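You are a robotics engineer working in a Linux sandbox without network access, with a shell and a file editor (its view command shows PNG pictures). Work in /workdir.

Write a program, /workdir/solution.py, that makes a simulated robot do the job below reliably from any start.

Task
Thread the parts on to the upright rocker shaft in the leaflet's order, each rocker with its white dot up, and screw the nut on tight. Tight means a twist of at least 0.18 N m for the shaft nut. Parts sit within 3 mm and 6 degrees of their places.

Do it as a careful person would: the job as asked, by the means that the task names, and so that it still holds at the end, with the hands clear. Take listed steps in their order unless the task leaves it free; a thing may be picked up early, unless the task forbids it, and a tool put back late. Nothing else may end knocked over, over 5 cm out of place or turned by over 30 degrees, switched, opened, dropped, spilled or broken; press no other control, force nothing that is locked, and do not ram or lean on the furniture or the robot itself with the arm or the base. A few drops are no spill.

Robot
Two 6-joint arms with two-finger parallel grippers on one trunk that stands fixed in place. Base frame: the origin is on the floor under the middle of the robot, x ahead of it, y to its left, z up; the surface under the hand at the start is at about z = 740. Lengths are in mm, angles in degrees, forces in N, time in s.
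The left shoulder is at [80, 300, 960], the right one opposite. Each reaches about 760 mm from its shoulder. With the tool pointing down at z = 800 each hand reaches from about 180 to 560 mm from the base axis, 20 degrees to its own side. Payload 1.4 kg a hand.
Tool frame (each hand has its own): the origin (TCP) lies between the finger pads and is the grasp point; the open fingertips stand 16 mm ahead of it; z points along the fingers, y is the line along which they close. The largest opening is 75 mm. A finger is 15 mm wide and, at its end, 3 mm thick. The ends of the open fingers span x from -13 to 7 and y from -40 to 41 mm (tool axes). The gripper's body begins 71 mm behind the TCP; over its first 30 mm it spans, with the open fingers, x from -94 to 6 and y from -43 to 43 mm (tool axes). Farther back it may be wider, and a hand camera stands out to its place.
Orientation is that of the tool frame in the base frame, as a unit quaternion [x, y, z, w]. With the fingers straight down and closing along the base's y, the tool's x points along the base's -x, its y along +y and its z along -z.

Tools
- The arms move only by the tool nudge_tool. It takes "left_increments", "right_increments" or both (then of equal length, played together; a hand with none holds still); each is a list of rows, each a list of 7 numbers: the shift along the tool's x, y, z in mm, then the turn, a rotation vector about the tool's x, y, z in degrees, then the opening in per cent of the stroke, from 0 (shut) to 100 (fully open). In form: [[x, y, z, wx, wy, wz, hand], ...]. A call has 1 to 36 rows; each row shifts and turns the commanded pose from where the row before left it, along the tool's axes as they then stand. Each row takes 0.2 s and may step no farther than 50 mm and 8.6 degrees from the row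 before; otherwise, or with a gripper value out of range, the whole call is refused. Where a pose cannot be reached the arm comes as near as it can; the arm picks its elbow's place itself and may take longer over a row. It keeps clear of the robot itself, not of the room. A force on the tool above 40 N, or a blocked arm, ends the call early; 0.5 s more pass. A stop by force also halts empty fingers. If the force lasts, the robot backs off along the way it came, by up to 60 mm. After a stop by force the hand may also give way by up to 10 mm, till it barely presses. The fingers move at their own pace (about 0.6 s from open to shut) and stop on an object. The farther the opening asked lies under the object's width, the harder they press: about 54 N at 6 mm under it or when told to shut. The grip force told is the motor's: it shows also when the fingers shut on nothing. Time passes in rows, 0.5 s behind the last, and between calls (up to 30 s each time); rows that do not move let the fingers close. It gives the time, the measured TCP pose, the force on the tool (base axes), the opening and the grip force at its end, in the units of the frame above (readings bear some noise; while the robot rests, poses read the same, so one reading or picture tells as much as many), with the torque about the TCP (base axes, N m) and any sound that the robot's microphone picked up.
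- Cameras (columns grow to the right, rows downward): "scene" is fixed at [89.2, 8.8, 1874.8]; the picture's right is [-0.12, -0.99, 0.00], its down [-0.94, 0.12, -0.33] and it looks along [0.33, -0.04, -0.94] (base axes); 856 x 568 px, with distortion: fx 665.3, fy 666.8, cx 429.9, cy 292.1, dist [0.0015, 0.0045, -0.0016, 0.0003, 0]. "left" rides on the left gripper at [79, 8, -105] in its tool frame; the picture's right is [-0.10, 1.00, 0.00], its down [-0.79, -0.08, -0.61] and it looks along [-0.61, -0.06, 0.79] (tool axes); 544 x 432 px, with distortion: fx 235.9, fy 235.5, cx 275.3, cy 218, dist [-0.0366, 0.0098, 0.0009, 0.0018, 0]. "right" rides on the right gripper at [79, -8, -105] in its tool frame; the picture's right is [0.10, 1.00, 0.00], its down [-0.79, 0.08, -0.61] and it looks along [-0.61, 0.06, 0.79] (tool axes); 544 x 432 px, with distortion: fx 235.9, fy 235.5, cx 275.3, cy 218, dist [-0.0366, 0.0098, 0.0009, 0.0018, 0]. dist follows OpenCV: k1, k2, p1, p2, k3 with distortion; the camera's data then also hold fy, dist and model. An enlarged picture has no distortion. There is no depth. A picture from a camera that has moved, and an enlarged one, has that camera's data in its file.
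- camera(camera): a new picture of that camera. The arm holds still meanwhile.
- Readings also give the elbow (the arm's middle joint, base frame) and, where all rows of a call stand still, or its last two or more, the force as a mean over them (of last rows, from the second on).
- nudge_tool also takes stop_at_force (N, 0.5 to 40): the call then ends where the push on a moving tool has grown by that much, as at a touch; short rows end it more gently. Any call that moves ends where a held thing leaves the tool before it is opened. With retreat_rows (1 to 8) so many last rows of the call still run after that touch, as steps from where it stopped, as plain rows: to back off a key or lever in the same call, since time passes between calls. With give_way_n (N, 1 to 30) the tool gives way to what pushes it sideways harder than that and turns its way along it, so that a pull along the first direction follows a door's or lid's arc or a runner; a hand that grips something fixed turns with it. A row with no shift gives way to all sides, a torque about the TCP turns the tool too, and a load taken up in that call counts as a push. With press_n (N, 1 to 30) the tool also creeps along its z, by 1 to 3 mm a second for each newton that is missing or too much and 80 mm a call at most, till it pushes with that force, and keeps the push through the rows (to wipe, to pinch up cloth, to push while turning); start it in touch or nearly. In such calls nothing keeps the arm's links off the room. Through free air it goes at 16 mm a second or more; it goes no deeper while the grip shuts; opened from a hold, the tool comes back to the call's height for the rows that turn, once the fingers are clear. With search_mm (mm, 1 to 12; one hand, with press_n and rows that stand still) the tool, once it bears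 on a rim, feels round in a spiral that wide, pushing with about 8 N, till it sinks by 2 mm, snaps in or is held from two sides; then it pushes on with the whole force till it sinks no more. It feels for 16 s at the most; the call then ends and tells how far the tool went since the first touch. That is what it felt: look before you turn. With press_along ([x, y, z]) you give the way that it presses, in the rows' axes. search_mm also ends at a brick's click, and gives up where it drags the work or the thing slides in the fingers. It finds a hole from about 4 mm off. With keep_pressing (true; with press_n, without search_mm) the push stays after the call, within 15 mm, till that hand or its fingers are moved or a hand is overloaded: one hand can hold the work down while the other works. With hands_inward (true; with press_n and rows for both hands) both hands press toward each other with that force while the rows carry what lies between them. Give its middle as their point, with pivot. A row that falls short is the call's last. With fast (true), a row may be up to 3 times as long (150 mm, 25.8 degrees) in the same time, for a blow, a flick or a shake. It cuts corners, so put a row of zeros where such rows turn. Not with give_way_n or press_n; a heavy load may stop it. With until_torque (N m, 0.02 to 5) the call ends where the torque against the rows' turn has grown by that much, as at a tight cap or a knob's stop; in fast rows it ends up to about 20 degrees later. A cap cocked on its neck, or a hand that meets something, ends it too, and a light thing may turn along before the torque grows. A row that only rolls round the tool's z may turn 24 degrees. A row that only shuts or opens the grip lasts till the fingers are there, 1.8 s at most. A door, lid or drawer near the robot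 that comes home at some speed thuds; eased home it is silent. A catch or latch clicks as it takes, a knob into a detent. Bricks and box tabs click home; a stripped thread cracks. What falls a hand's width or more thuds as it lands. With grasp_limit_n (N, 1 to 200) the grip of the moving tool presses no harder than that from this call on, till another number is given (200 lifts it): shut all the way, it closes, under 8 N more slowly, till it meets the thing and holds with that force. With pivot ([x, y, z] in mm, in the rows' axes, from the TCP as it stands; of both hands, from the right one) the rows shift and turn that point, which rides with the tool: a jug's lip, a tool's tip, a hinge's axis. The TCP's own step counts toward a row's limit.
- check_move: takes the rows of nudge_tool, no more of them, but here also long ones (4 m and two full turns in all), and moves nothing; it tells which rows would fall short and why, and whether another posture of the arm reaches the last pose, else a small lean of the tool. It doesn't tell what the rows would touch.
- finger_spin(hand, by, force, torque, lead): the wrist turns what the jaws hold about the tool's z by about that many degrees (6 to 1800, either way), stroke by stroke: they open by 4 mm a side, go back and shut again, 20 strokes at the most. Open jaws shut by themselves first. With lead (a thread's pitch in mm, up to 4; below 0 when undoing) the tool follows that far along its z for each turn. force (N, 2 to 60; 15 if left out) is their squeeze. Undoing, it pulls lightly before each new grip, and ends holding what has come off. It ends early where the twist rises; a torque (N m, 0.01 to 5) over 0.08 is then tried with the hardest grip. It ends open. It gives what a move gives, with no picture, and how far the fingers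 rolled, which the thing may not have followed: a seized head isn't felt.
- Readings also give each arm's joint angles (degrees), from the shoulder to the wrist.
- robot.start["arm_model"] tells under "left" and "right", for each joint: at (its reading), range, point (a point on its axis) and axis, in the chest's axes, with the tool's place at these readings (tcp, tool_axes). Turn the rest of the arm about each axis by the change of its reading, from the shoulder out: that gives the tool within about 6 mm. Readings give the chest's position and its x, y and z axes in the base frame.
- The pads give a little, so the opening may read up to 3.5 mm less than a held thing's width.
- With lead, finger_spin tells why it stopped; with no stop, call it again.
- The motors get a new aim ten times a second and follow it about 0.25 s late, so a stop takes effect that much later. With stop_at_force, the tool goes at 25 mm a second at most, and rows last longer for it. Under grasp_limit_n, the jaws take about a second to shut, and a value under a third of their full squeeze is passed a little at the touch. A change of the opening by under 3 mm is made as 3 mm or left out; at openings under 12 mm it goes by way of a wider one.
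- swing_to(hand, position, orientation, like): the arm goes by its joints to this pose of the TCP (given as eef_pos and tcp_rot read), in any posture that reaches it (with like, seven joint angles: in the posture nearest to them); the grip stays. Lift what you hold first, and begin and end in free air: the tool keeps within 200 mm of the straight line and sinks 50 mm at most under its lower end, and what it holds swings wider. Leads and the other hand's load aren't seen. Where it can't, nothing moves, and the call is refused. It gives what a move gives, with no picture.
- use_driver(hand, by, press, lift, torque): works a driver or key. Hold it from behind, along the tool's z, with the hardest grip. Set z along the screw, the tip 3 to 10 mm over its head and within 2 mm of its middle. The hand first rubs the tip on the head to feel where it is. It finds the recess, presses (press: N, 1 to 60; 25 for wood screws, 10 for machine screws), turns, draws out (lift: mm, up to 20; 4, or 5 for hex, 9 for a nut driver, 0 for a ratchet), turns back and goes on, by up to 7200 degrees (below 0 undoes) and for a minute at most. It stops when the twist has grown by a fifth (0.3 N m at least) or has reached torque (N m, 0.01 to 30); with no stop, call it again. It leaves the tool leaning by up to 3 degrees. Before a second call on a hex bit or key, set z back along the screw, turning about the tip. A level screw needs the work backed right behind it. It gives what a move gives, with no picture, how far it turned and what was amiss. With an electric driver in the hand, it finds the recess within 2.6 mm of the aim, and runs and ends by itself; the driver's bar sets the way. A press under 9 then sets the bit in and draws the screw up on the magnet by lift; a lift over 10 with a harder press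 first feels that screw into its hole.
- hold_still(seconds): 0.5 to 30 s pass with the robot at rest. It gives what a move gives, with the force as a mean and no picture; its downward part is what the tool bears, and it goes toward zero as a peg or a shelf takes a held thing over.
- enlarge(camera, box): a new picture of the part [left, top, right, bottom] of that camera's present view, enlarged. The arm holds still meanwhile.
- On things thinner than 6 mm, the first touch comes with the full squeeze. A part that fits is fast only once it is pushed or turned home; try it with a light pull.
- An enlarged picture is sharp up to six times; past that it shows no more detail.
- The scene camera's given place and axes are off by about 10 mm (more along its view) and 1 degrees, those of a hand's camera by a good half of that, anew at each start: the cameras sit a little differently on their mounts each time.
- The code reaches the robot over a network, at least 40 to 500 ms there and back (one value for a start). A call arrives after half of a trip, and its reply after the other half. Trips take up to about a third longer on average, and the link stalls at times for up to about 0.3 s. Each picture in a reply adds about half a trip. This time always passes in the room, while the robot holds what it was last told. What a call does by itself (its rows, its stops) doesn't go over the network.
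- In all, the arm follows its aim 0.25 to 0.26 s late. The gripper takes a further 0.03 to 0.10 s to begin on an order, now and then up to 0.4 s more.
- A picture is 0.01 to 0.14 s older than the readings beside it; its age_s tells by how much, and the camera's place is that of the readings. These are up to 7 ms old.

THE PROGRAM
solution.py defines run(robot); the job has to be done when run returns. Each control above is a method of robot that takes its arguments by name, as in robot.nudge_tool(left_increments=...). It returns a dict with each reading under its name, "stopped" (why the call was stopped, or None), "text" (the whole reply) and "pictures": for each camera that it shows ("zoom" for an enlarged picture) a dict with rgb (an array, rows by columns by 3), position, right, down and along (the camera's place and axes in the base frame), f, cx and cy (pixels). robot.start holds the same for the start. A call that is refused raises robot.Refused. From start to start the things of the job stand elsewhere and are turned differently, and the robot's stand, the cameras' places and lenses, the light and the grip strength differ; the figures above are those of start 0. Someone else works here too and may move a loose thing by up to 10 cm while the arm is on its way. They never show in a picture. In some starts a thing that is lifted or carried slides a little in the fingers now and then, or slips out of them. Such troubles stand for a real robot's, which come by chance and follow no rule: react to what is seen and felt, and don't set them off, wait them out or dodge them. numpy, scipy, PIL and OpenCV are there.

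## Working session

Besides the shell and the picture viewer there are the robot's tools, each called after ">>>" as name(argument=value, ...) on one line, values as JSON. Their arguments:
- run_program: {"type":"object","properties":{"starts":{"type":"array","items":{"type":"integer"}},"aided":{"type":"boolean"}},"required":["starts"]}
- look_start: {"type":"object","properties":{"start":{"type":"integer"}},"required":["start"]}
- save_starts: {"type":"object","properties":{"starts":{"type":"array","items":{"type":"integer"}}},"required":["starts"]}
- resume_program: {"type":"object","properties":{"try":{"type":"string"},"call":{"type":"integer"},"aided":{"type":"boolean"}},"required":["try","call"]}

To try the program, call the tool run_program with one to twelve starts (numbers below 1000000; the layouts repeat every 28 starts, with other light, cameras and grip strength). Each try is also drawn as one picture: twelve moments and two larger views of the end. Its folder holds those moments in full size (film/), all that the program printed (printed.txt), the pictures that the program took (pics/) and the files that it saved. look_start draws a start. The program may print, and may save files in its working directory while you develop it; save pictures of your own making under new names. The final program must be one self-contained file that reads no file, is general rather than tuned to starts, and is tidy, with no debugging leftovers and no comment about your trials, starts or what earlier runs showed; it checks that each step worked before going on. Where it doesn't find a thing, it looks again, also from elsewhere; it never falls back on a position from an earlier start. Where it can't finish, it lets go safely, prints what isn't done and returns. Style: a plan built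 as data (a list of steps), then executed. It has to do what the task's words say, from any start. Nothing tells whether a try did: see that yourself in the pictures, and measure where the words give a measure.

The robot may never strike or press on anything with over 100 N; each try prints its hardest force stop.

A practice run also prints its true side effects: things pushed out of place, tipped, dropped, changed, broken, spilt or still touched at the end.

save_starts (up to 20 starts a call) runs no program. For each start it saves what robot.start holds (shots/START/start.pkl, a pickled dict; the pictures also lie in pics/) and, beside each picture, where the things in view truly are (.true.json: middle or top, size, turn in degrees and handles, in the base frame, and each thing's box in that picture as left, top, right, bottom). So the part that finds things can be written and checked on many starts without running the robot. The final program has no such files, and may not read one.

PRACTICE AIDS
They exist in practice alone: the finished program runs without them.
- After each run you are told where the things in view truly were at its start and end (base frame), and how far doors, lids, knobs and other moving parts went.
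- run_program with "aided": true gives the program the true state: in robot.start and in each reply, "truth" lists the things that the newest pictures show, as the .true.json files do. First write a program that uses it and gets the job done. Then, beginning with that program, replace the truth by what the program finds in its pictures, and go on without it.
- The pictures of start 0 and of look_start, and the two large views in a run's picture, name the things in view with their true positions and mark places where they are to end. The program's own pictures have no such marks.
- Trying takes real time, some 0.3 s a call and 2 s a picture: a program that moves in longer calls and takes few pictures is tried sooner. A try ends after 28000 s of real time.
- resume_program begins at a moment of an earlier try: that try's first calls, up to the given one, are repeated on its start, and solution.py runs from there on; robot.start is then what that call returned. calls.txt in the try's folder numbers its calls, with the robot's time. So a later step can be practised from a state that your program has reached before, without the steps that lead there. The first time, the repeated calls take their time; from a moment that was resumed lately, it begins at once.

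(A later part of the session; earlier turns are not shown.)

```bash
cd /workdir && cat src/k_job.py
```

```text
# ---------------------------------------------------------------- the job

PLATE_VIEWS = [(0, 170, 170, 10), (-40, 150, 230, 25), (40, 150, 230, 25), (0, 110, 245, 35)]
FULL, GUIDING, LIGHT, SLACK = 200, 15, 6, 2     # grips, N
LOOKOUTS = [(230, 5, 50, 0, 13, 0), (230, -40, 50, 0, 13, 0), (360, -35, 70, 0, 26, 0)]     # polar, of the left hand
PITCH = 1.5
SNUG, TIGHT, FIRM = 0.15, 0.25, 0.40      # N m, as read: the joints add a little
WRINGS = [(120, SNUG, 9 * 360), (96, FIRM, 96), (24, TIGHT, 96)]     # degrees a stroke, its stop, degrees in all


def steps_between(start, end, pitch):
    return np.linspace(start, end, int(np.max(np.abs(np.subtract(end, start)) / pitch)) + 2)[1:]


class Job:
    def __init__(self, robot):
        self.robot, self.bench = robot, Bench(robot)
        self.arms = [Arm(robot, name) for name in SIDES]
        self.tried = []     # the holds that have been tried for the part that is due
        self.origin = None     # where the part in the hand lay on the bench
        self.evictions, self.regrips, self.twist = 0, 0, 0.0

    # -- getting ready

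    def clear_view(self):
        for arm in self.arms:
            start = to_polar(arm.side, arm.pose)
            arm.glide([[*start[:2], 50, 0, 35, 0], [230, start[1], 50, 0, 20, 0], self.parking(arm)])

    @staticmethod
    def parking(arm):
        return np.array([230, 80 * arm.side, 50, 0, 20, 0])

    def is_parked(self, arm):
        return norm(arm.miss(from_polar(arm.side, self.parking(arm))[0])[:3]) < 50

    def park(self, arm):
        if not self.is_parked(arm):
            arm.travel(from_polar(arm.side, self.parking(arm))[0], self.bench.room())

    def look_around(self, notice):
        """Holds each hand's camera high over the bench, for what the scene camera does not show."""
        for arm in self.arms:
            arm.open_to(75)
            lookouts = np.multiply(LOOKOUTS, [1, arm.side, 1, 1, 1, 1])
            for lookout in lookouts:
                arm.glide([lookout])
                notice(arm)
            arm.glide([lookouts[1], self.parking(arm)])

    def find_shaft(self):
        bench = self.bench
        if not bench.find_plate([Chart(bench.overview())]):
            charts = []
            self.look_around(lambda arm: charts.append(Chart(arm.overview())))
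            if not bench.find_plate(charts):
                raise Trouble("the plate with the shaft is not to be seen")
        bench.survey()

    def calibrate_arms(self):
        for arm in self.arms:
            self.calibrate(arm)
            self.park(arm)

    def calibrate(self, arm):
        """Looks at the plate and its shaft from several sides to learn how far the arm's readings are off."""
        plate, room = self.bench.plate, self.bench.room()
        corners = carry(plate, np.vstack([SLAB, ROD]))
        sightings = 0
        for slant, distance, height, lean in PLATE_VIEWS:
            heading = to_polar(arm.side, plate)[1] + slant
            places = [plate[:3, 3] + turn(UP * heading) @ [-distance - more, 0, height] for more in range(0, 200, 20)]
            views = hand_pose(places, heading, lean)
            views = views[ease(arm, views[:, None], room, 75) > 6]
            if len(views) and arm.route(views[0], room, 22) is not None:
                arm.travel(views[0], room)
                if sightings < 2:
                    arm.calibrate_camera()
                exact = spread(*np.zeros(6))
                sightings += arm.find(arm.view(corners, exact), FIXTURE, plate, exact, 0.45, (), 60) is not None
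        if not sightings:
            raise Trouble(f"the {arm.name} hand's camera does not find the plate")

    def make_room(self):
        """Gets parts that lie hard by the shaft into the open before the stack stands in the way."""
        while self.evictions < 6:
            self.evictions += 1
            self.bench.survey()
            choice = eviction(self.bench, self.arms)
            if choice is None:
                break
            getattr(self, choice.how)(choice)

    # -- on the bench

    def come_down(self, choice, height, opening):
        """Brings the fingertips on to the axis of a loose part, looking at it twice on the way."""
        part, (arm, slant, lean, _) = choice.part, choice.hold
        kind, room = part.kind, self.bench.room_without(part)
        arm.open_to(WIDE, grasp_limit_n=FULL)
        arm.travel(hand_on(part.frame, height + HOVER, slant, lean), self.bench.room())
        self.bench.parts.remove(part)
        for above, doubt in ((16, spread(6, 6, 0.5, 0.3, 0.3, 3)), (0, spread(1, 1, 0.5, 0.3, 0.3, 1))):
            frame = arm.find(arm.view(part.corners, doubt), kind.solids, part.frame, doubt, 0.42)
            if frame is None:
                raise Trouble(f"the {kind.name} is not where it lay")
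            part.frame = level(frame[:3, 3], yaw_of(frame if kind.sides else part.frame))
            if bench_ease([choice.hold], part.frame, height, opening, room)[0] < -4:
                raise Trouble(f"the {kind.name} lies otherwise than it did")
            if arm.opening > opening + 5:
                arm.open_to(opening)
            arm.move([hand_on(part.frame, height + above, slant, lean)], 10.0)
        arm.settle(hand_on(part.frame, height, slant, lean), (2.0, 2.0, 1.5))

    def pick(self, choice):
        arm = choice.hold.arm
        self.come_down(choice, choice.part.kind.grip_height, WIDE)
        self.take_hold(arm, choice.part, FULL)
        self.origin = choice.part.frame
        arm.move([moved(arm.pose, HOVER * UP)], 12.0)
        self.check_load(arm)

    @staticmethod
    def take_hold(arm, part, force):
        kind, held = part.kind, inverse(arm.pose) @ part.frame
        held[1, 3] = -held[1, 2] * kind.grip_height
        arm.open_to(0, grasp_limit_n=force)
        if not kind.width - 5 < arm.opening < kind.width + 3:
            raise Trouble(f"the fingers have not got the {kind.name} by its hub")
        arm.load = Part(kind, held)

    @staticmethod
    def check_load(arm):
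        if arm.opening < arm.load.kind.width - 8:
            raise Trouble(f"the {arm.load.kind.name} has left the fingers")

    def see_load(self, arm, also=(), screens=()):
        """Measures how the part sits in the hand; gives the picture, which takes in some more points."""
        self.check_load(arm)
        kind, heading = arm.load.kind, yaw_of(arm.pose) + 180
        picture = arm.picture(np.vstack([carry(arm.pose, arm.load.corners), *also]), 10)
        expected = arm.load_pose
        expected = moved(expected, -arm.pose[:3, 1] * carry(arm.load.frame, kind.grip_height * UP)[1])
        screens = arm.hand_solids() + list(screens)
        for slip in (1, 3):
            doubt = turned_spread(heading, 2 * slip, 0.3, 2 * slip, 1, 5 * slip, 5 * slip)
            fit = locate(picture, kind.solids, expected, doubt, screens, 40 * slip)
            if fit.quality > 0.5:
                break
        if fit.quality < 0.3:
            raise Trouble(f"the {kind.name} is not to be made out in the hand")
        arm.load.frame = inverse(arm.pose) @ fit.frame
        return picture

    @staticmethod
    def bearing_at(arm, frame):
        """The pose of the hand that has its load in this pose."""
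        return frame @ inverse(arm.load.frame)

    def lay_down(self, arm, place):
        arm.travel(self.bearing_at(arm, moved(place, HOVER * UP)), self.bench.room())
        self.see_load(arm)
        arm.move([self.bearing_at(arm, moved(place, 6 * UP))], 12.0)
        arm.move([self.bearing_at(arm, moved(place, -1 * UP))], 3.0, free=False)
        self.let_go(arm, WIDE)
        arm.move([moved(arm.pose, HOVER * UP)], 12.0)

    def let_go(self, arm, opening):
        arm.load = self.origin = None
        arm.open_to(opening)

    def lay(self, choice):
        self.pick(choice)
        self.lay_down(choice.hold.arm, choice.goal)
        self.park(choice.hold.arm)

    def slide(self, choice):
        part, (arm, slant, lean, _) = choice.part, choice.hold
        self.come_down(choice, part.kind.height + 1, 0)
        start = hand_on(part.frame, part.kind.height - 1, slant, lean)
        shifts = steps_between(np.zeros(3), (choice.goal - part.frame)[:3, 3] * [1, 1, 0], 8)
        arm.move([start] + [moved(start, shift) for shift in shifts], 10.0, free=False)
        arm.move([moved(arm.pose, HOVER * UP)], 10.0)
        self.park(arm)

    def roll(self, choice):
        """Turns a fallen part over: the hand tips it on to an edge, and it rolls over that between slack fingers."""
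        self.pick(choice)
        arm, way = choice.hold.arm, rolling_way(choice.part, choice.hold)
        arm.move([moved(way[0], 25 * UP), way[0]], 10.0)
        self.origin = None
        arm.open_to(0, grasp_limit_n=SLACK)
        arm.move(way[1:], 4.0, free=False)
        self.let_go(arm, WIDE)
        arm.move([moved(arm.pose, HOVER * UP)], 10.0)
        self.park(arm)

    def seek(self, kind):
        """The loose parts of this kind; where none shows, it looks again, and then with the hands' cameras."""
        bench = self.bench
        bench.survey()
        if not bench.loose(kind):
            bench.survey(afresh=True)
        if not bench.loose(kind):
            bench.strangers = []
            self.look_around(lambda arm: bench.note_lumps(bench.chart(arm.overview()), arm.picture))
        if not bench.loose(kind):
            raise Trouble(f"no {kind.name} is to be seen")
        return bench.loose(kind)

    def fetch(self, kind):
        """Gets a part of this kind into a hand, in a hold that can take it to its seat."""
        for _ in range(6):
            choice = choose(self.bench, self.arms, self.seek(kind), self.tried)
            self.tried.append(choice.hold)
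            if choice.how == "take":
                self.pick(choice)
                return choice.hold, choice.goal
            getattr(self, choice.how)(choice)
            self.tried.pop()
        raise Trouble(f"no good hold on a {kind.name} was found")

    # -- on the shaft

    def see_shaft(self, arm, height):
        """Measures the load and, about this height, the shaft; gives the place of the shaft's foot as it seems."""
        bench = self.bench
        centre = bench.on_shaft(height)
        below = [moved(centre, rise * UP)[:3, 3] for rise in (-45, 0)]
        picture = self.see_load(arm, below, placed(shaft(), bench.plate))
        solids = placed(shaft(bench.seat), bench.plate)
        if height < bench.seat + 40:
            solids += bench.stack[-1].solids if bench.stack else placed(plate(), bench.plate)
        solids = [(solid, inverse(centre) @ frame) for solid, frame in solids]
        screens = arm.hand_solids() + Part(arm.load.kind, arm.load_pose).solids
        frame = arm.find(picture, solids, centre, spread(*np.zeros(6)), 0.2, screens, 8)
        if frame is None:
            raise Trouble("the shaft is not to be made out")
        return frame[:3, 3] - height * UP

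    def aim_at_tip(self, arm, heading):
        """Brings the load just over the tip; gives its pose there, taken down to the shaft's foot."""
        for height in (10, 4):
            foot = level(self.see_shaft(arm, TIP), self.yaw_for(arm, heading))
            target = self.bearing_at(arm, moved(foot, (TIP + height) * UP))
            if arm.freedom(target[None])[0] < -4:
                raise Trouble(f"the {arm.load.kind.name} has turned in the fingers")
            arm.move([target], 6.0)
        arm.settle(target, (1.5, 1.5, 6))
        return foot

    def mount(self, arm, heading, height, slack):
        """Sets the load on the shaft at a height under the tip, and aims anew whenever it catches."""
        over_tip = level(self.bench.on_shaft(OVER_TIP)[:3, 3], self.yaw_for(arm, heading))
        arm.travel(self.bearing_at(arm, over_tip), self.bench.room())
        for _ in range(4):
            foot = self.aim_at_tip(arm, heading)
            if self.sink(arm, foot, height, 2.5, slack):
                return foot
            arm.move([self.bearing_at(arm, moved(foot, OVER_TIP * UP))], 6.0)
        raise Trouble(f"the {arm.load.kind.name} does not go on to the shaft")

    @staticmethod
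    def yaw_for(arm, heading):
        """The yaw that the load has when it is level and the hand has this heading."""
        return heading + 90 - np.degrees(np.arctan2(arm.load.frame[1, 1], arm.load.frame[1, 0]))

    def sink(self, arm, foot, height, step, slack):
        """Takes the load down the shaft to a height; tells whether it has got there."""
        target = self.bearing_at(arm, moved(foot, height * UP))
        start = arm.pose[2, 3] - target[2, 3]
        arm.move([moved(target, rise * UP) for rise in steps_between(start, 0, step)], step + 3, free=False)
        if arm.miss(target)[2] < -slack:
            arm.move([moved(target, 0.8 * max(arm.miss(target)[2], -10) * UP)], step + 3, free=False)
        self.check_load(arm)
        return arm.miss(target)[2] >= -slack

    def jiggle(self, arm, foot):
        """Works the load round in a small circle, under a light push, so that it finds the middle of the shaft."""
        under = self.bearing_at(arm, moved(foot, (arm.load_pose[2, 3] - TABLE - 8) * UP))
        arm.move([under] + [moved(under, aside) for aside in ring_points(6, 0, 3)[0]] + [under], 8.0, free=False)

    def lower(self, arm, foot, height, step, slack):
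        """Sinks the load to a height; where it jams, it is jiggled, or eased up and centred on the shaft anew."""
        for _ in range(3):
            if self.sink(arm, foot, height, step, slack):
                return
            self.jiggle(arm, foot)
            if self.sink(arm, foot, height, step, slack):
                return
            arm.move([moved(arm.pose, 4 * UP)], 4.0, free=False)
            foot = level(self.see_shaft(arm, arm.load_pose[2, 3] - TABLE), yaw_of(foot))
        raise Trouble(f"the {arm.load.kind.name} does not go down the shaft")

    def lean_back(self, arm, frame, lean):
        """Lets the load, which the shaft keeps level, turn between the fingers while the hand leans further."""
        start = self.bearing_at(arm, frame)
        centre = frame[:3, 3] + arm.load.kind.grip_height * UP
        angles = steps_between(0, to_polar(arm.side, start)[4] - lean, 3.0)
        poses = [swung(start, centre, start[:3, 1] * angle) for angle in angles]
        arm.open_to(0, grasp_limit_n=LIGHT)
        arm.move(poses, 7.0, free=False)
        arm.load.frame = inverse(poses[-1]) @ frame
        arm.open_to(0, grasp_limit_n=GUIDING)

    def swing(self, arm, frame, angle):
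        arm.move([self.bearing_at(arm, moved(frame, spin=UP * part)) for part in steps_between(0, angle, 5.0)],
                 12.0, free=False)

    def leave_seat(self, arm):
        self.let_go(arm, arm.load.kind.width + 14)
        arm.move([backed_off(arm.pose)], 10.0)
        self.park(arm)

    def thread(self, kind):
        bench = self.bench
        (arm, _, lean, _), course = self.fetch(kind)
        foot = self.mount(arm, course.first, TIP - 9, 5.0)
        middle = max(LEAN_HEIGHT, bench.seat + 3)
        for height in sorted({max(SHOULDER - 14, middle), middle}, reverse=True):
            self.lower(arm, foot, height, 4.0, 6.0)
        if course.lean != lean:
            self.lean_back(arm, moved(foot, middle * UP), course.lean)
        if kind.sides:
            self.swing(arm, moved(foot, middle * UP), wrap(bench.seat_yaw - yaw_of(foot)))
            foot = level(foot[:3, 3], bench.seat_yaw)
            for above, step in ((16, 10.0), (5, 4.0)):
                self.lower(arm, foot, min(middle, bench.seat + course.drop + above), step, 8.0)
                foot = level(self.see_shaft(arm, bench.seat), bench.seat_yaw)
        self.lower(arm, foot, bench.seat + course.drop + 0.5, 4.0, 6.0)
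        self.leave_seat(arm)

    def is_threaded(self, kind):
        self.bench.newest, self.regrips = self.bench.find_on_shaft(kind), 0
        if self.bench.newest:
            self.tried = []
        return self.bench.newest is not None

    def see_on_shaft(self, arm, part):
        """The pose of a part on the shaft, as it seems to an empty hand."""
        doubt = spread(0.3, 0.3, 1.5, 1, 1, 1)
        screens = placed(shaft(), self.bench.plate)
        frame = arm.find(arm.view(part.corners, doubt), part.kind.solids, part.frame, doubt, 0.35, screens)
        if frame is None:
            raise Trouble(f"the {part.kind.name} is not to be made out on the shaft")
        return level(frame[:3, 3], yaw_of(part.frame))

    def amiss(self):
        """Whether the newest part is too far from its place; a little more passes once it has been put right."""
        bench, part, slack = self.bench, self.bench.newest, 0.5 * self.regrips
        askew = abs(wrap(yaw_of(part.frame) - bench.seat_yaw)) if part.kind.sides else 0
        return askew > min(2.5, 5.5 - bench.lead) + slack or part.frame[2, 3] - TABLE - bench.seat > 3.5 + slack

    def put_right(self, kind):
        """Takes the newest part by its hub once more, if need be, to turn it to its place and push it home."""
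        if not self.amiss():
            return
        bench, part = self.bench, self.bench.newest
        self.regrips += 1
        bench.survey()
        (arm, slant, lean, _), angle = best_regrip(bench, self.arms, part)
        arm.open_to(kind.width + 18, grasp_limit_n=FULL)
        arm.travel(backed_off(hand_on(part.frame, kind.grip_height, slant, lean)), bench.room())
        frame = self.see_on_shaft(arm, part)
        grip = hand_on(frame, kind.grip_height, slant, lean)
        arm.move([grip], 8.0)
        arm.settle(grip)
        self.take_hold(arm, Part(kind, frame), GUIDING)
        self.swing(arm, moved(frame, 2 * UP), angle)
        foot = moved(frame, (TABLE - part.frame[2, 3]) * UP, angle * UP)
        self.lower(arm, foot, bench.seat, 4.0, 6.0)
        self.leave_seat(arm)

    def is_in_place(self, kind):
        bench = self.bench
        if self.regrips:
            bench.newest = bench.find_on_shaft(kind) or bench.newest
        if self.amiss():
            return False
        bench.stack.append(Part(kind, level(bench.on_shaft(bench.seat)[:3, 3], yaw_of(bench.newest.frame))))
        bench.newest = None
        return True

    # -- the nut

    def start_nut(self, kind):
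        """Sets the nut on the tip and turns it into the thread."""
        (arm, *_), course = self.fetch(kind)
        foot = self.mount(arm, course.first, THREAD_START, 4.0)
        self.swing(arm, moved(foot, (THREAD_START - 1.5) * UP), -FIRST_TURN)
        self.leave_seat(arm)

    def tighten(self, kind):
        """Runs the nut down stroke by stroke until it is snug, and then turns it on until the twist is there.

        The last strokes are few and brisk, since the stack creeps round for as long as the nut drags on it.
        """
        bench, nut = self.bench, self.bench.newest
        arm, lean, first, span = best_strokes(bench, self.arms)

        def around(angles, press=0.0):
            return grip_pose(nut.frame[:3, 3] + (kind.grip_height - press) * UP, first - angles, lean)

        arm.open_to(WIDE, grasp_limit_n=FULL)
        arm.travel(backed_off(around(0)), bench.room())
        nut.frame = self.see_on_shaft(arm, nut)
        arm.move([around(0)], 8.0)
        strokes = [(min(angle, span), stop) for angle, stop, most in WRINGS
                   for _ in range(int(most / min(angle, span)))]
        for number, (angle, stop) in enumerate(strokes):
            if self.twist >= min(stop, TIGHT):
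                continue
            if number % 4 == 0:
                nut.frame = self.see_on_shaft(arm, nut)
            arm.settle(around(0))
            self.take_hold(arm, nut, FULL)
            self.twist = max(self.twist, arm.wring(around(steps_between(0, angle, 8.0), 1.0), stop))
            self.let_go(arm, WIDE)
            angle = wrap(first + 180 - yaw_of(arm.pose))
            nut.frame[2, 3] = max(nut.frame[2, 3] - PITCH * angle / 360, TABLE + bench.seat - 2)
            arm.move(around(steps_between(angle, 0, 8.0)), 17.0)
        arm.move([backed_off(arm.pose)], 10.0)
        self.park(arm)

    def is_tight(self, kind):
        bench = self.bench
        bench.newest = bench.find_on_shaft(kind) or bench.newest
        return self.twist >= TIGHT and bench.newest.frame[2, 3] < TABLE + bench.seat + 3

    # -- when a step fails

    def withdraw(self, arm):
        """Lets go of what a hand holds, back where it lay unless it is well down the shaft, and parks the hand."""
        bench = self.bench
        held = arm.load is not None and arm.opening > arm.load.kind.width - 8
        at_shaft = arm.pose[2, 3] > TABLE + SEAT and bench.away(arm.pose) < 30
        height = arm.load_pose[2, 3] - TABLE if held else 0
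        if held and self.origin is not None and (not at_shaft or height > max(bench.seat + 11, SHOULDER - 20)):
            arm.move([moved(arm.pose, (max(OVER_TIP - height, 5) if at_shaft else 20) * UP)], 6.0)
            self.lay_down(arm, self.origin)
        else:
            self.let_go(arm, max(WIDE, arm.opening + 10) if arm.opening > 6 else 0)
            if at_shaft:
                arm.move([backed_off(arm.pose)], 10.0)
            elif arm.pose[2, 3] < TABLE + HOVER:
                arm.move([moved(arm.pose, HOVER * UP)], 10.0)
        self.park(arm)

    def recover(self):
        """Gets the hands out of the way and looks at the bench anew, for things may have moved."""
        if self.bench.top is None:
            return
        for arm in self.arms:
            for _ in range(3):
                if self.is_parked(arm) or self.attempt("withdraw", self.withdraw, arm):
                    break
        self.bench.survey(afresh=True)

    def attempt(self, name, act, *things):
        """Tells whether an act went through, and says why not."""
        try:
            act(*things)
            return True
        except (Trouble, ValueError, self.robot.Refused) as trouble:
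            print(f"{name}: {trouble}")
            return False


Step = namedtuple("Step", "name act check things", defaults=(None, ()))
PLAN = [Step("clear the scene camera's view", Job.clear_view),
        Step("find the shaft", Job.find_shaft),
        Step("calibrate the arms", Job.calibrate_arms),
        Step("make room round the shaft", Job.make_room),
        *(step for kind in ORDER for step in (
            Step(f"thread on a {kind.name}", Job.thread, Job.is_threaded, [kind]),
            Step(f"set the {kind.name} in its place", Job.put_right, Job.is_in_place, [kind]))),
        Step("start the nut on its thread", Job.start_nut, Job.is_threaded, [NUT]),
        Step("screw the nut on tight", Job.tighten, Job.is_tight, [NUT])]
TRIES = 8


def carry_out(job, step):
    for _ in range(TRIES):
        went_through = job.attempt(step.name, step.act, job, *step.things)
        if not went_through:
            job.recover()
        if step.check(job, *step.things) if step.check else went_through:
            return True
    return False


def run(robot):
    job = Job(robot)
    for number, step in enumerate(PLAN):
        if not carry_out(job, step):
            print("Not done:", ", ".join(step.name for step in PLAN[number:]))
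            return
```

```bash
cd /workdir && cat src/a_geom.py src/b_shapes.py src/c_fit.py
```

```text
import functools
import itertools
from collections import namedtuple

import cv2
import numpy as np
from scipy import ndimage
from scipy.spatial import ConvexHull, cKDTree
from scipy.spatial.transform import Rotation

UP = np.array([0.0, 0.0, 1.0])


# ---------------------------------------------------------------- poses

def turn(vector):
    """Rotation matrix of a rotation vector in degrees."""
    return cv2.Rodrigues(np.radians(np.asarray(vector, float)))[0]


def turn_vector(matrix):
    return Rotation.from_matrix(matrix[:3, :3]).as_rotvec(degrees=True)


def pose(place=(0, 0, 0), axes=np.eye(3)):
    result = np.eye(4)
    result[:3, :3], result[:3, 3] = axes, place
    return result


def level(place, yaw=0.0):
    return pose(place, turn([0, 0, yaw]))


def inverse(frame):
    return pose(-frame[:3, :3].T @ frame[:3, 3], frame[:3, :3].T)


def carry(frame, points):
    return np.asarray(points, float) @ frame[:3, :3].T + frame[:3, 3]


def moved(frame, shift=(0, 0, 0), spin=(0, 0, 0)):
    """The frame shifted, and turned about its own origin, both in the outer axes."""
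    return pose(frame[:3, 3] + shift, turn(spin) @ frame[:3, :3])


def swung(frame, centre, spin):
    """The frame turned about a centre."""
    return pose(centre, turn(spin)) @ pose(-centre) @ frame


def difference(frame, origin):
    """The shift and turn that take the origin to the frame."""
    return np.r_[frame[:3, 3] - origin[:3, 3], turn_vector(frame @ inverse(origin))]


def spread(*deviations):
    return np.diag(np.maximum(deviations, 1e-2) ** 2)


def turned_spread(yaw, *deviations):
    """A spread along level axes that are turned by this yaw."""
    axes = np.kron(np.eye(2), turn(UP * yaw))
    return axes @ spread(*deviations) @ axes.T


def yaw_of(frame):
    return np.degrees(np.arctan2(frame[1, 0], frame[0, 0]))


def wrap(angle):
    return (angle + 180.0) % 360.0 - 180.0


def unit(vectors):
    return vectors / (np.linalg.norm(vectors, axis=-1, keepdims=True) + 1e-12)


def norm(vectors):
    return np.linalg.norm(vectors, axis=-1)


# ---------------------------------------------------------------- shapes

def line_points(a, b, pitch):
    count = max(1, int(round(norm(b - a) / pitch)))
    share = (np.arange(count)[:, None] + 0.5) / count
    return a + share * (b - a), np.tile(unit(b - a), (count, 1))


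def ring_points(radius, height, pitch):
    angle = np.linspace(0, 2 * np.pi, max(10, int(2 * np.pi * radius / pitch)), endpoint=False)
    c, s = np.cos(angle), np.sin(angle)
    return np.c_[radius * c, radius * s, np.full_like(c, height)], np.c_[-s, c, 0 * c]


class Turned:
    """A solid of revolution about its z; outer and inner are lists of (radius, height)."""

    def __init__(self, outer, inner=None, frame=np.eye(4), rims=None):
        self.outer = np.array(outer, float)
        self.inner = None if inner is None else np.array(inner, float)
        self.frame = frame
        self.rims = list(outer) + list(inner or []) if rims is None else rims

    def edges(self, eye, pitch):
        found = [ring_points(r, h, pitch) for r, h in self.rims]
        away, bearing = np.hypot(eye[0], eye[1]), np.arctan2(eye[1], eye[0])
        for (r0, h0), (r1, h1) in zip(self.outer, self.outer[1:]):
            cosine = (r0 + (r1 - r0) / (h1 - h0) * (eye[2] - h0)) / (away + 1e-9)
            if abs(cosine) < 1 and h1 - h0 > 1.5:
                for angle in bearing + np.arccos(cosine) * np.array([1, -1]):
                    c, s = np.cos(angle), np.sin(angle)
                    found.append(line_points(np.array([r0 * c, r0 * s, h0]), np.array([r1 * c, r1 * s, h1]), pitch))
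        return found

    def holds(self, points):
        radius, height = np.hypot(points[..., 0], points[..., 1]), points[..., 2]
        inside = (height > self.outer[0, 1] + 0.05) & (height < self.outer[-1, 1] - 0.05)
        inside &= radius < np.interp(height, self.outer[:, 1], self.outer[:, 0]) - 0.1
        if self.inner is not None:
            inside &= radius > np.interp(height, self.inner[:, 1], self.inner[:, 0]) + 0.1
        return inside


class Block:
    """The convex hull of some corners."""

    def __init__(self, corners, frame=np.eye(4), drawn=True):
        self.corners, self.frame = np.array(corners, float), frame
        hull = ConvexHull(self.corners)
        self.planes = np.unique(hull.equations.round(5), axis=0)
        self.creases = [self.corners[np.delete(hull.simplices[i], k)]
                        for i, others in enumerate(hull.neighbors) for k, j in enumerate(others)
                        if drawn and i < j and hull.equations[i, :3] @ hull.equations[j, :3] < 0.95]

    def edges(self, eye, pitch):
        return [line_points(a, b, pitch) for a, b in self.creases if norm(b - a) > 2.5]

    def holds(self, points):
        return (points @ self.planes[:, :3].T + self.planes[:, 3]).max(-1) < -0.05


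class Spot:
    """A painted circle in its xy plane."""

    def __init__(self, radius, frame):
        self.radius, self.frame = radius, frame

    def edges(self, eye, pitch):
        return [ring_points(self.radius, 0.0, pitch)]

    def holds(self, points):
        return np.zeros(points.shape[:-1], bool)


def prism(outline, low, high, **options):
    return Block([(x, y, z) for x, y in outline for z in (low, high)], **options)


def bevelled(half, bevel, frame):
    """A box with all its edges bevelled."""
    return Block([sign * (np.array(half) - bevel * (1 - np.eye(3)[axis]))
                  for sign in np.array(list(itertools.product((1, -1), repeat=3))) for axis in range(3)], frame)


def bush(radius, height, bevel, lead, rims=None):
    return Turned([(radius - bevel, 0), (radius, bevel), (radius, height - bevel), (radius - bevel, height)],
                  [(7.4 + lead, 0), (7.4, lead), (7.4, height - lead), (7.4 + lead, height)], rims=rims)


def rocker(nose):
    across = pose((-27, 0, 7), turn([-90, 0, 0]))
    return [bush(12.5, 14, 0.5, 1.0, [(12.5, 0.5), (12.5, 13.5), (7.4, 13), (7.4, 1), (8.5, 14), (9.7, 14)]),
            prism([(8, 7.7), (nose + 2.2, 5), (nose + 2.2, -2.1), (8, -7.8)], 2, 12),
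            prism([(-8, 8), (-27, 3.6), (-27, -3.6), (-8, -8)], 2, 12),
            Turned([(5.3, 0.55), (5.3, 13.45)], frame=pose((nose, -0.5, 0))),
            Spot(3.6, pose((12 + nose * 0.22, 0.4, 12.05))),
            Turned([(6.1, -5.4), (6.1, 5.4)], frame=across),
            Turned([(4.9, 5.4), (4.9, 10)], frame=across, rims=[(4.9, 10)]),
            Turned([(2.8, -12.4), (2.8, 13.3)], frame=across)]


def pedestal():
    holes = [Spot(3.35, pose((x, y, 9), turn([90, 0, 0]))) for x in (-18, 18) for y in (-23.9, -32.1)]
    return [bush(13.6, 18, 0.6, 1.0, [(13.6, 0.6), (13, 18), (13.6, 17.4), (7.4, 1), (7.4, 17), (8.4, 18)]),
            prism([(9, -10), (12, -24), (-12, -24), (-9, -10)], 0, 18),
            bevelled((24, 4, 9), 1.0, pose((0, -28, 9)))] + holes


def spring():
    return [Turned([(10.65, 0.4), (10.65, 19.5)], [(7.5, 0.4), (7.5, 19.5)])]


def collar():
    return [Turned([(12.9, 0.2), (12.9, 7.8)], [(7.5, 0.2), (7.5, 7.8)])]


def nut():
    return [Turned([(10.25, 0), (10.25, 4), (14.3, 4.05), (14.3, 12.7), (13.6, 14)], [(5.4, 0), (5.4, 13.5)],
                   rims=[(10.25, 0), (14.3, 4.05), (13.6, 14), (5.4, 13.5), (5.4, 0)])]


SEAT, SHOULDER, THREAD_START, TIP = 30.0, 213.7, 224.5, 230.7


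def plate():
    bolts = [Turned([(5.8, 10.3), (5.8, 15.7), (2.8, 15.8), (2.8, 18.5)], frame=pose((x, y, 0)),
                    rims=[(5.8, 10.3), (5.8, 15.7), (2.8, 18.5)]) for x in (-38.9, 38.9) for y in (-28.9, 28.9)]
    slab = Block([(x * (49.8 - inset), y * (39.8 - inset), z) for x in (1, -1) for y in (1, -1)
                  for inset, z in ((0, 0.5), (0, 7.5), (2.5, 10.3))])
    return [slab, Turned([(16.85, 10.3), (16.85, 23.5)]), Turned([(11.7, 23.5), (11.7, 29.6)])] + bolts


def shaft(start=SEAT):
    return [Turned([(6.92, start), (6.92, SHOULDER), (4.7, SHOULDER + 2.4), (4.7, TIP - 2.5), (3.7, TIP)],
                   rims=[(6.92, SHOULDER), (3.7, TIP)])]


def placed(shape, frame):
    """The solids of a shape as (solid, frame) pairs."""
    return [(solid, frame @ solid.frame) for solid in shape]


def outline(solids, eye, pitch, screens=()):
    """Points and tangents on those edges of the solids that can be seen from the eye."""
    points, tangents = [], []
    for solid, frame in solids:
        for p, t in solid.edges(carry(inverse(frame), eye), pitch):
            points.append(carry(frame, p))
            tangents.append(t @ frame[:3, :3].T)
    points, tangents = np.vstack(points), np.vstack(tangents)
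    steps = np.r_[0.4, 0.8, 1.4, 2.2, 3.2, np.arange(4.5, 30, 2), np.arange(32, 90, 5)]
    for solid, frame in list(solids) + list(screens):
        back = inverse(frame)
        start = carry(back, points)
        way = unit(carry(back, eye) - start)
        seen = ~solid.holds(start[:, None] + steps[:, None] * way[:, None]).any(1)
        points, tangents = points[seen], tangents[seen]
    return points, tangents


# ---------------------------------------------------------------- fitting shapes to pictures

Fit = namedtuple("Fit", "frame quality doubt")     # quality: the share of the outline that lies on edges


class Picture:
    """A picture without distortion, and the pose of its camera."""

    def __init__(self, shot, frame=None):
        self.rgb = np.ascontiguousarray(shot["rgb"])
        self.f, self.middle = shot["f"], np.array([shot["cx"], shot["cy"]], float)
        if shot.get("dist") is not None:
            given = np.array([[self.f, 0, shot["cx"]], [0, shot.get("fy", self.f), shot["cy"]], [0, 0, 1]])
            square = given.copy()
            square[1, 1] = self.f
            maps = cv2.initUndistortRectifyMap(given, np.array(shot["dist"], float), None, square,
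                                               self.rgb.shape[1::-1], cv2.CV_32FC1)
            self.rgb = cv2.remap(self.rgb, *maps, cv2.INTER_CUBIC, borderMode=cv2.BORDER_REPLICATE)
        self.frame = camera_pose(shot) if frame is None else frame
        self.size = np.array(self.rgb.shape[1::-1])
        self.hidden = np.zeros(self.rgb.shape[:2], np.uint8)
        self._slopes = {}

    def project(self, points):
        local = carry(inverse(self.frame), points)
        return self.f * local[..., :2] / np.maximum(local[..., 2:], 1.0) + self.middle

    def shows(self, pixels, border=2):
        cells = np.clip(pixels, 0, self.size - 1).astype(int)
        inside = ((pixels >= border) & (pixels <= self.size - 1 - border)).all(-1)
        return inside & (self.hidden[cells[..., 1], cells[..., 0]] == 0)

    def hide(self, corners):
        """Leaves out what lies behind the convex hull of these corners."""
        pixels = np.clip(self.project(corners), -20000, 20000).astype(np.int32)
        cv2.fillConvexPoly(self.hidden, cv2.convexHull(pixels), 1)

    def scale(self, point):
        """Pixels to the millimetre at a point."""
        return self.f / max(carry(inverse(self.frame), point)[2], 20.0)

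    def normals(self, points, tangents):
        pixels = self.project(points)
        along = unit(self.project(points + 0.1 * tangents) - pixels)
        return pixels, np.c_[-along[:, 1], along[:, 0]]

    def slopes(self, blur, shrink=1):
        """The colour structure tensor (xx, xy, yy), relative to the local brightness."""
        if (blur, shrink) not in self._slopes:
            image = cv2.GaussianBlur(self.rgb.astype(np.float32), (0, 0), blur * shrink)[::shrink, ::shrink]
            light = cv2.GaussianBlur(image.mean(2), (0, 0), 6)[..., None] + 15
            gx, gy = (cv2.Scharr(image, -1, dx, 1 - dx) / (32 * light) for dx in (1, 0))
            self._slopes[blur, shrink] = np.dstack([(gx * gx).sum(2), (gx * gy).sum(2), (gy * gy).sum(2)])
        return self._slopes[blur, shrink]

    def grain(self, blur, shrink=1):
        """Edge directions as doubled angles, of length one where an edge is distinct."""
        xx, xy, yy = self.slopes(blur, shrink).transpose(2, 0, 1)
        floor = 3 * np.median(xx + yy) + 0.012 ** 2
        return np.dstack([xx - yy, 2 * xy]) / (xx + yy + floor)[..., None]


def camera_pose(shot):
    axes = np.array([shot["right"], shot["down"], shot["along"]], float).T
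    return pose(shot["position"], Rotation.from_matrix(axes).as_matrix())


def sample(image, pixels):
    flat = pixels.reshape(-1, 1, 2).astype(np.float32)
    parts = [cv2.remap(image, flat[i:i + 30000], None, cv2.INTER_LINEAR) for i in range(0, len(flat), 30000)]
    return np.concatenate(parts).reshape(pixels.shape[:-1] + image.shape[2:])


def doubled(normals):
    return np.c_[normals[:, 0] ** 2 - normals[:, 1] ** 2, 2 * normals[:, 0] * normals[:, 1]].astype(np.float32)


def search(picture, solids, guesses, reach, screens=(), detail=2.0, pitch=1.5, keep=1):
    """Slides each guessed pose up to reach mm across the picture; gives the best (score, pose) pairs."""
    eye = picture.frame[:3, 3]
    scale = picture.scale(guesses[0][:3, 3])
    shrink = max(1, int(round(scale / detail)))
    span = int(np.ceil(reach * scale / shrink))
    field = picture.grain(0.8, shrink) * (picture.hidden[::shrink, ::shrink, None] == 0)
    field = np.pad(field, ((2 * span + 1,) * 2,) * 2 + ((0, 0),))
    limit = np.array(field.shape[1::-1]) - 2 * span - 1
    results, known = [], {}
    for guess in guesses:
        key = tuple((carry(inverse(guess), eye) / norm(eye - guess[:3, 3]) * 6).round())
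        if key not in known:
            known[key] = outline(solids, carry(inverse(guess), eye), pitch,
                                 [(s, inverse(guess) @ f) for s, f in screens])
        points, tangents = known[key]
        pixels, normals = picture.normals(carry(guess, points), tangents @ guess[:3, :3].T)
        corners = np.round(pixels / shrink).astype(int) + span + 1
        usable = ((corners >= 0) & (corners <= limit)).all(1)
        total = np.zeros((2 * span + 1,) * 2, np.float32)
        for (u, v), weight in zip(corners[usable], doubled(normals)[usable]):
            total += field[v:v + 2 * span + 1, u:u + 2 * span + 1] @ weight
        v, u = np.unravel_index(total.argmax(), total.shape)
        shift = np.array([u - span, v - span, 0]) * shrink / picture.scale(guess[:3, 3])
        count = max(picture.shows(pixels).sum(), 0.5 * len(points), 1)
        results.append((total.max() / count, moved(guess, picture.frame[:3, :3] @ shift)))
    return sorted(results, key=lambda result: -result[0])[:keep]


def nearest_edges(picture, pixels, normals, reach):
    """For each pixel the offset along its normal to the likeliest edge, and how distinct that is."""
    offsets = np.arange(-reach - 0.5, reach + 0.6, 0.5)
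    tensor = sample(picture.slopes(0.8), pixels[:, None] + offsets[:, None] * normals[:, None])
    nx, ny = normals[:, :1], normals[:, 1:]
    across = np.maximum(tensor[..., 0] * nx * nx + 2 * tensor[..., 1] * nx * ny + tensor[..., 2] * ny * ny, 0)
    whole = tensor[..., 0] + tensor[..., 2]
    strength = np.sqrt(across)
    distinct = np.clip(2 * across - whole, 0, None) / (whole + 0.03 ** 2)
    peak = (strength[:, 1:-1] >= strength[:, :-2]) & (strength[:, 1:-1] > strength[:, 2:])
    merit = peak * distinct[:, 1:-1] * strength[:, 1:-1] ** 0.3 * np.exp(-(offsets[1:-1] / reach) ** 2 * 1.5)
    best, rows = merit.argmax(1) + 1, np.arange(len(pixels))
    window = np.clip(best[:, None] + np.arange(-2, 3), 0, len(offsets) - 1)
    mass = np.clip(strength[rows[:, None], window] - 0.6 * strength[rows, best, None], 0, None) + 1e-9
    return (mass * offsets[window]).sum(1) / mass.sum(1), distinct[rows, best] * (merit.max(1) > 0)


def least_doubt(picture, frame):
    """What one picture leaves open however sharp it is; that is most along the line of sight."""
    sight = 0.008 * np.r_[frame[:3, 3] - picture.frame[:3, 3], 0, 0, 0]
    return spread(0.25, 0.25, 0.25, 0.3, 0.3, 0.3) + np.outer(sight, sight)


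def refine(pictures, solids, start, doubt, screens=(), prior=None, pitch=1.0, reaches=(5, 4, 3, 2.5, 2, 2, 2)):
    """Draws a pose on to the edges in the pictures; doubt is the prior's covariance (3 shifts, 3 turns)."""
    frame, prior = start, start if prior is None else prior
    stiffness = np.linalg.inv(doubt)
    for number, reach in enumerate(reaches):
        if number in (0, 3):
            seen = [outline(solids, carry(inverse(frame), p.frame[:3, 3]), pitch,
                            [(s, inverse(frame) @ f) for s, f in screens]) for p in pictures]
        matrix = stiffness.copy()
        pull = stiffness @ difference(prior, frame)
        hits = count = 0
        for picture, (points, tangents) in zip(pictures, seen):
            points = carry(frame, points)
            pixels, normals = picture.normals(points, tangents @ frame[:3, :3].T)
            inside = picture.shows(pixels, reach + 1)
            if not inside.any():
                continue
            points, pixels, normals = points[inside], pixels[inside], normals[inside]
            offset, distinct = nearest_edges(picture, pixels, normals, reach)
            local = carry(inverse(picture.frame), points)
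            rate = np.c_[normals, -(normals * local[:, :2]).sum(1) / local[:, 2]] * picture.f / local[:, 2:]
            rate = rate @ picture.frame[:3, :3].T
            rate = np.c_[rate, np.radians(np.cross(points - frame[:3, 3], rate))]
            weight = distinct / (1 + (offset / (0.4 * reach)) ** 2) / 2.0 ** 2
            known = (rate.T * weight) @ rate
            soften = np.linalg.inv(np.eye(6) + known @ least_doubt(picture, frame))
            matrix += soften @ known
            pull += soften @ (rate.T * weight) @ offset
            hits += (np.minimum(2 * distinct, 1) * (np.abs(offset) < 1.3)).sum()
            count += len(offset)
        step = np.linalg.solve(matrix, pull)
        frame = moved(frame, step[:3], step[3:])
    return Fit(frame, hits / max(count, 30), np.linalg.inv(matrix))


def surprise(frame, expected, doubt):
    change = difference(frame, expected)
    return change @ np.linalg.solve(doubt, change)


def locate(picture, solids, prior, doubt, screens=(), tries=24, pitch=1.0):
    """The best fit of a thing that is expected near the prior pose."""
    draws = np.random.default_rng(0).multivariate_normal(np.zeros(6), doubt, tries)
    draws[0] = 0
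    view = unit(prior[:3, 3] - picture.frame[:3, 3])
    guesses = [moved(prior, view * (draw[:3] @ view), draw[3:]) for draw in draws]
    reach = 2 + 3 * np.sqrt(np.linalg.eigvalsh(doubt[:3, :3]).max())
    starts = [frame for _, frame in search(picture, solids, guesses, reach, screens, pitch=1.5 * pitch, keep=3)]
    return max((refine([picture], solids, start, doubt, screens, prior, pitch) for start in [prior, *starts]),
               key=lambda fit: fit.quality - 0.008 * min(surprise(fit.frame, prior, doubt), 12))
```

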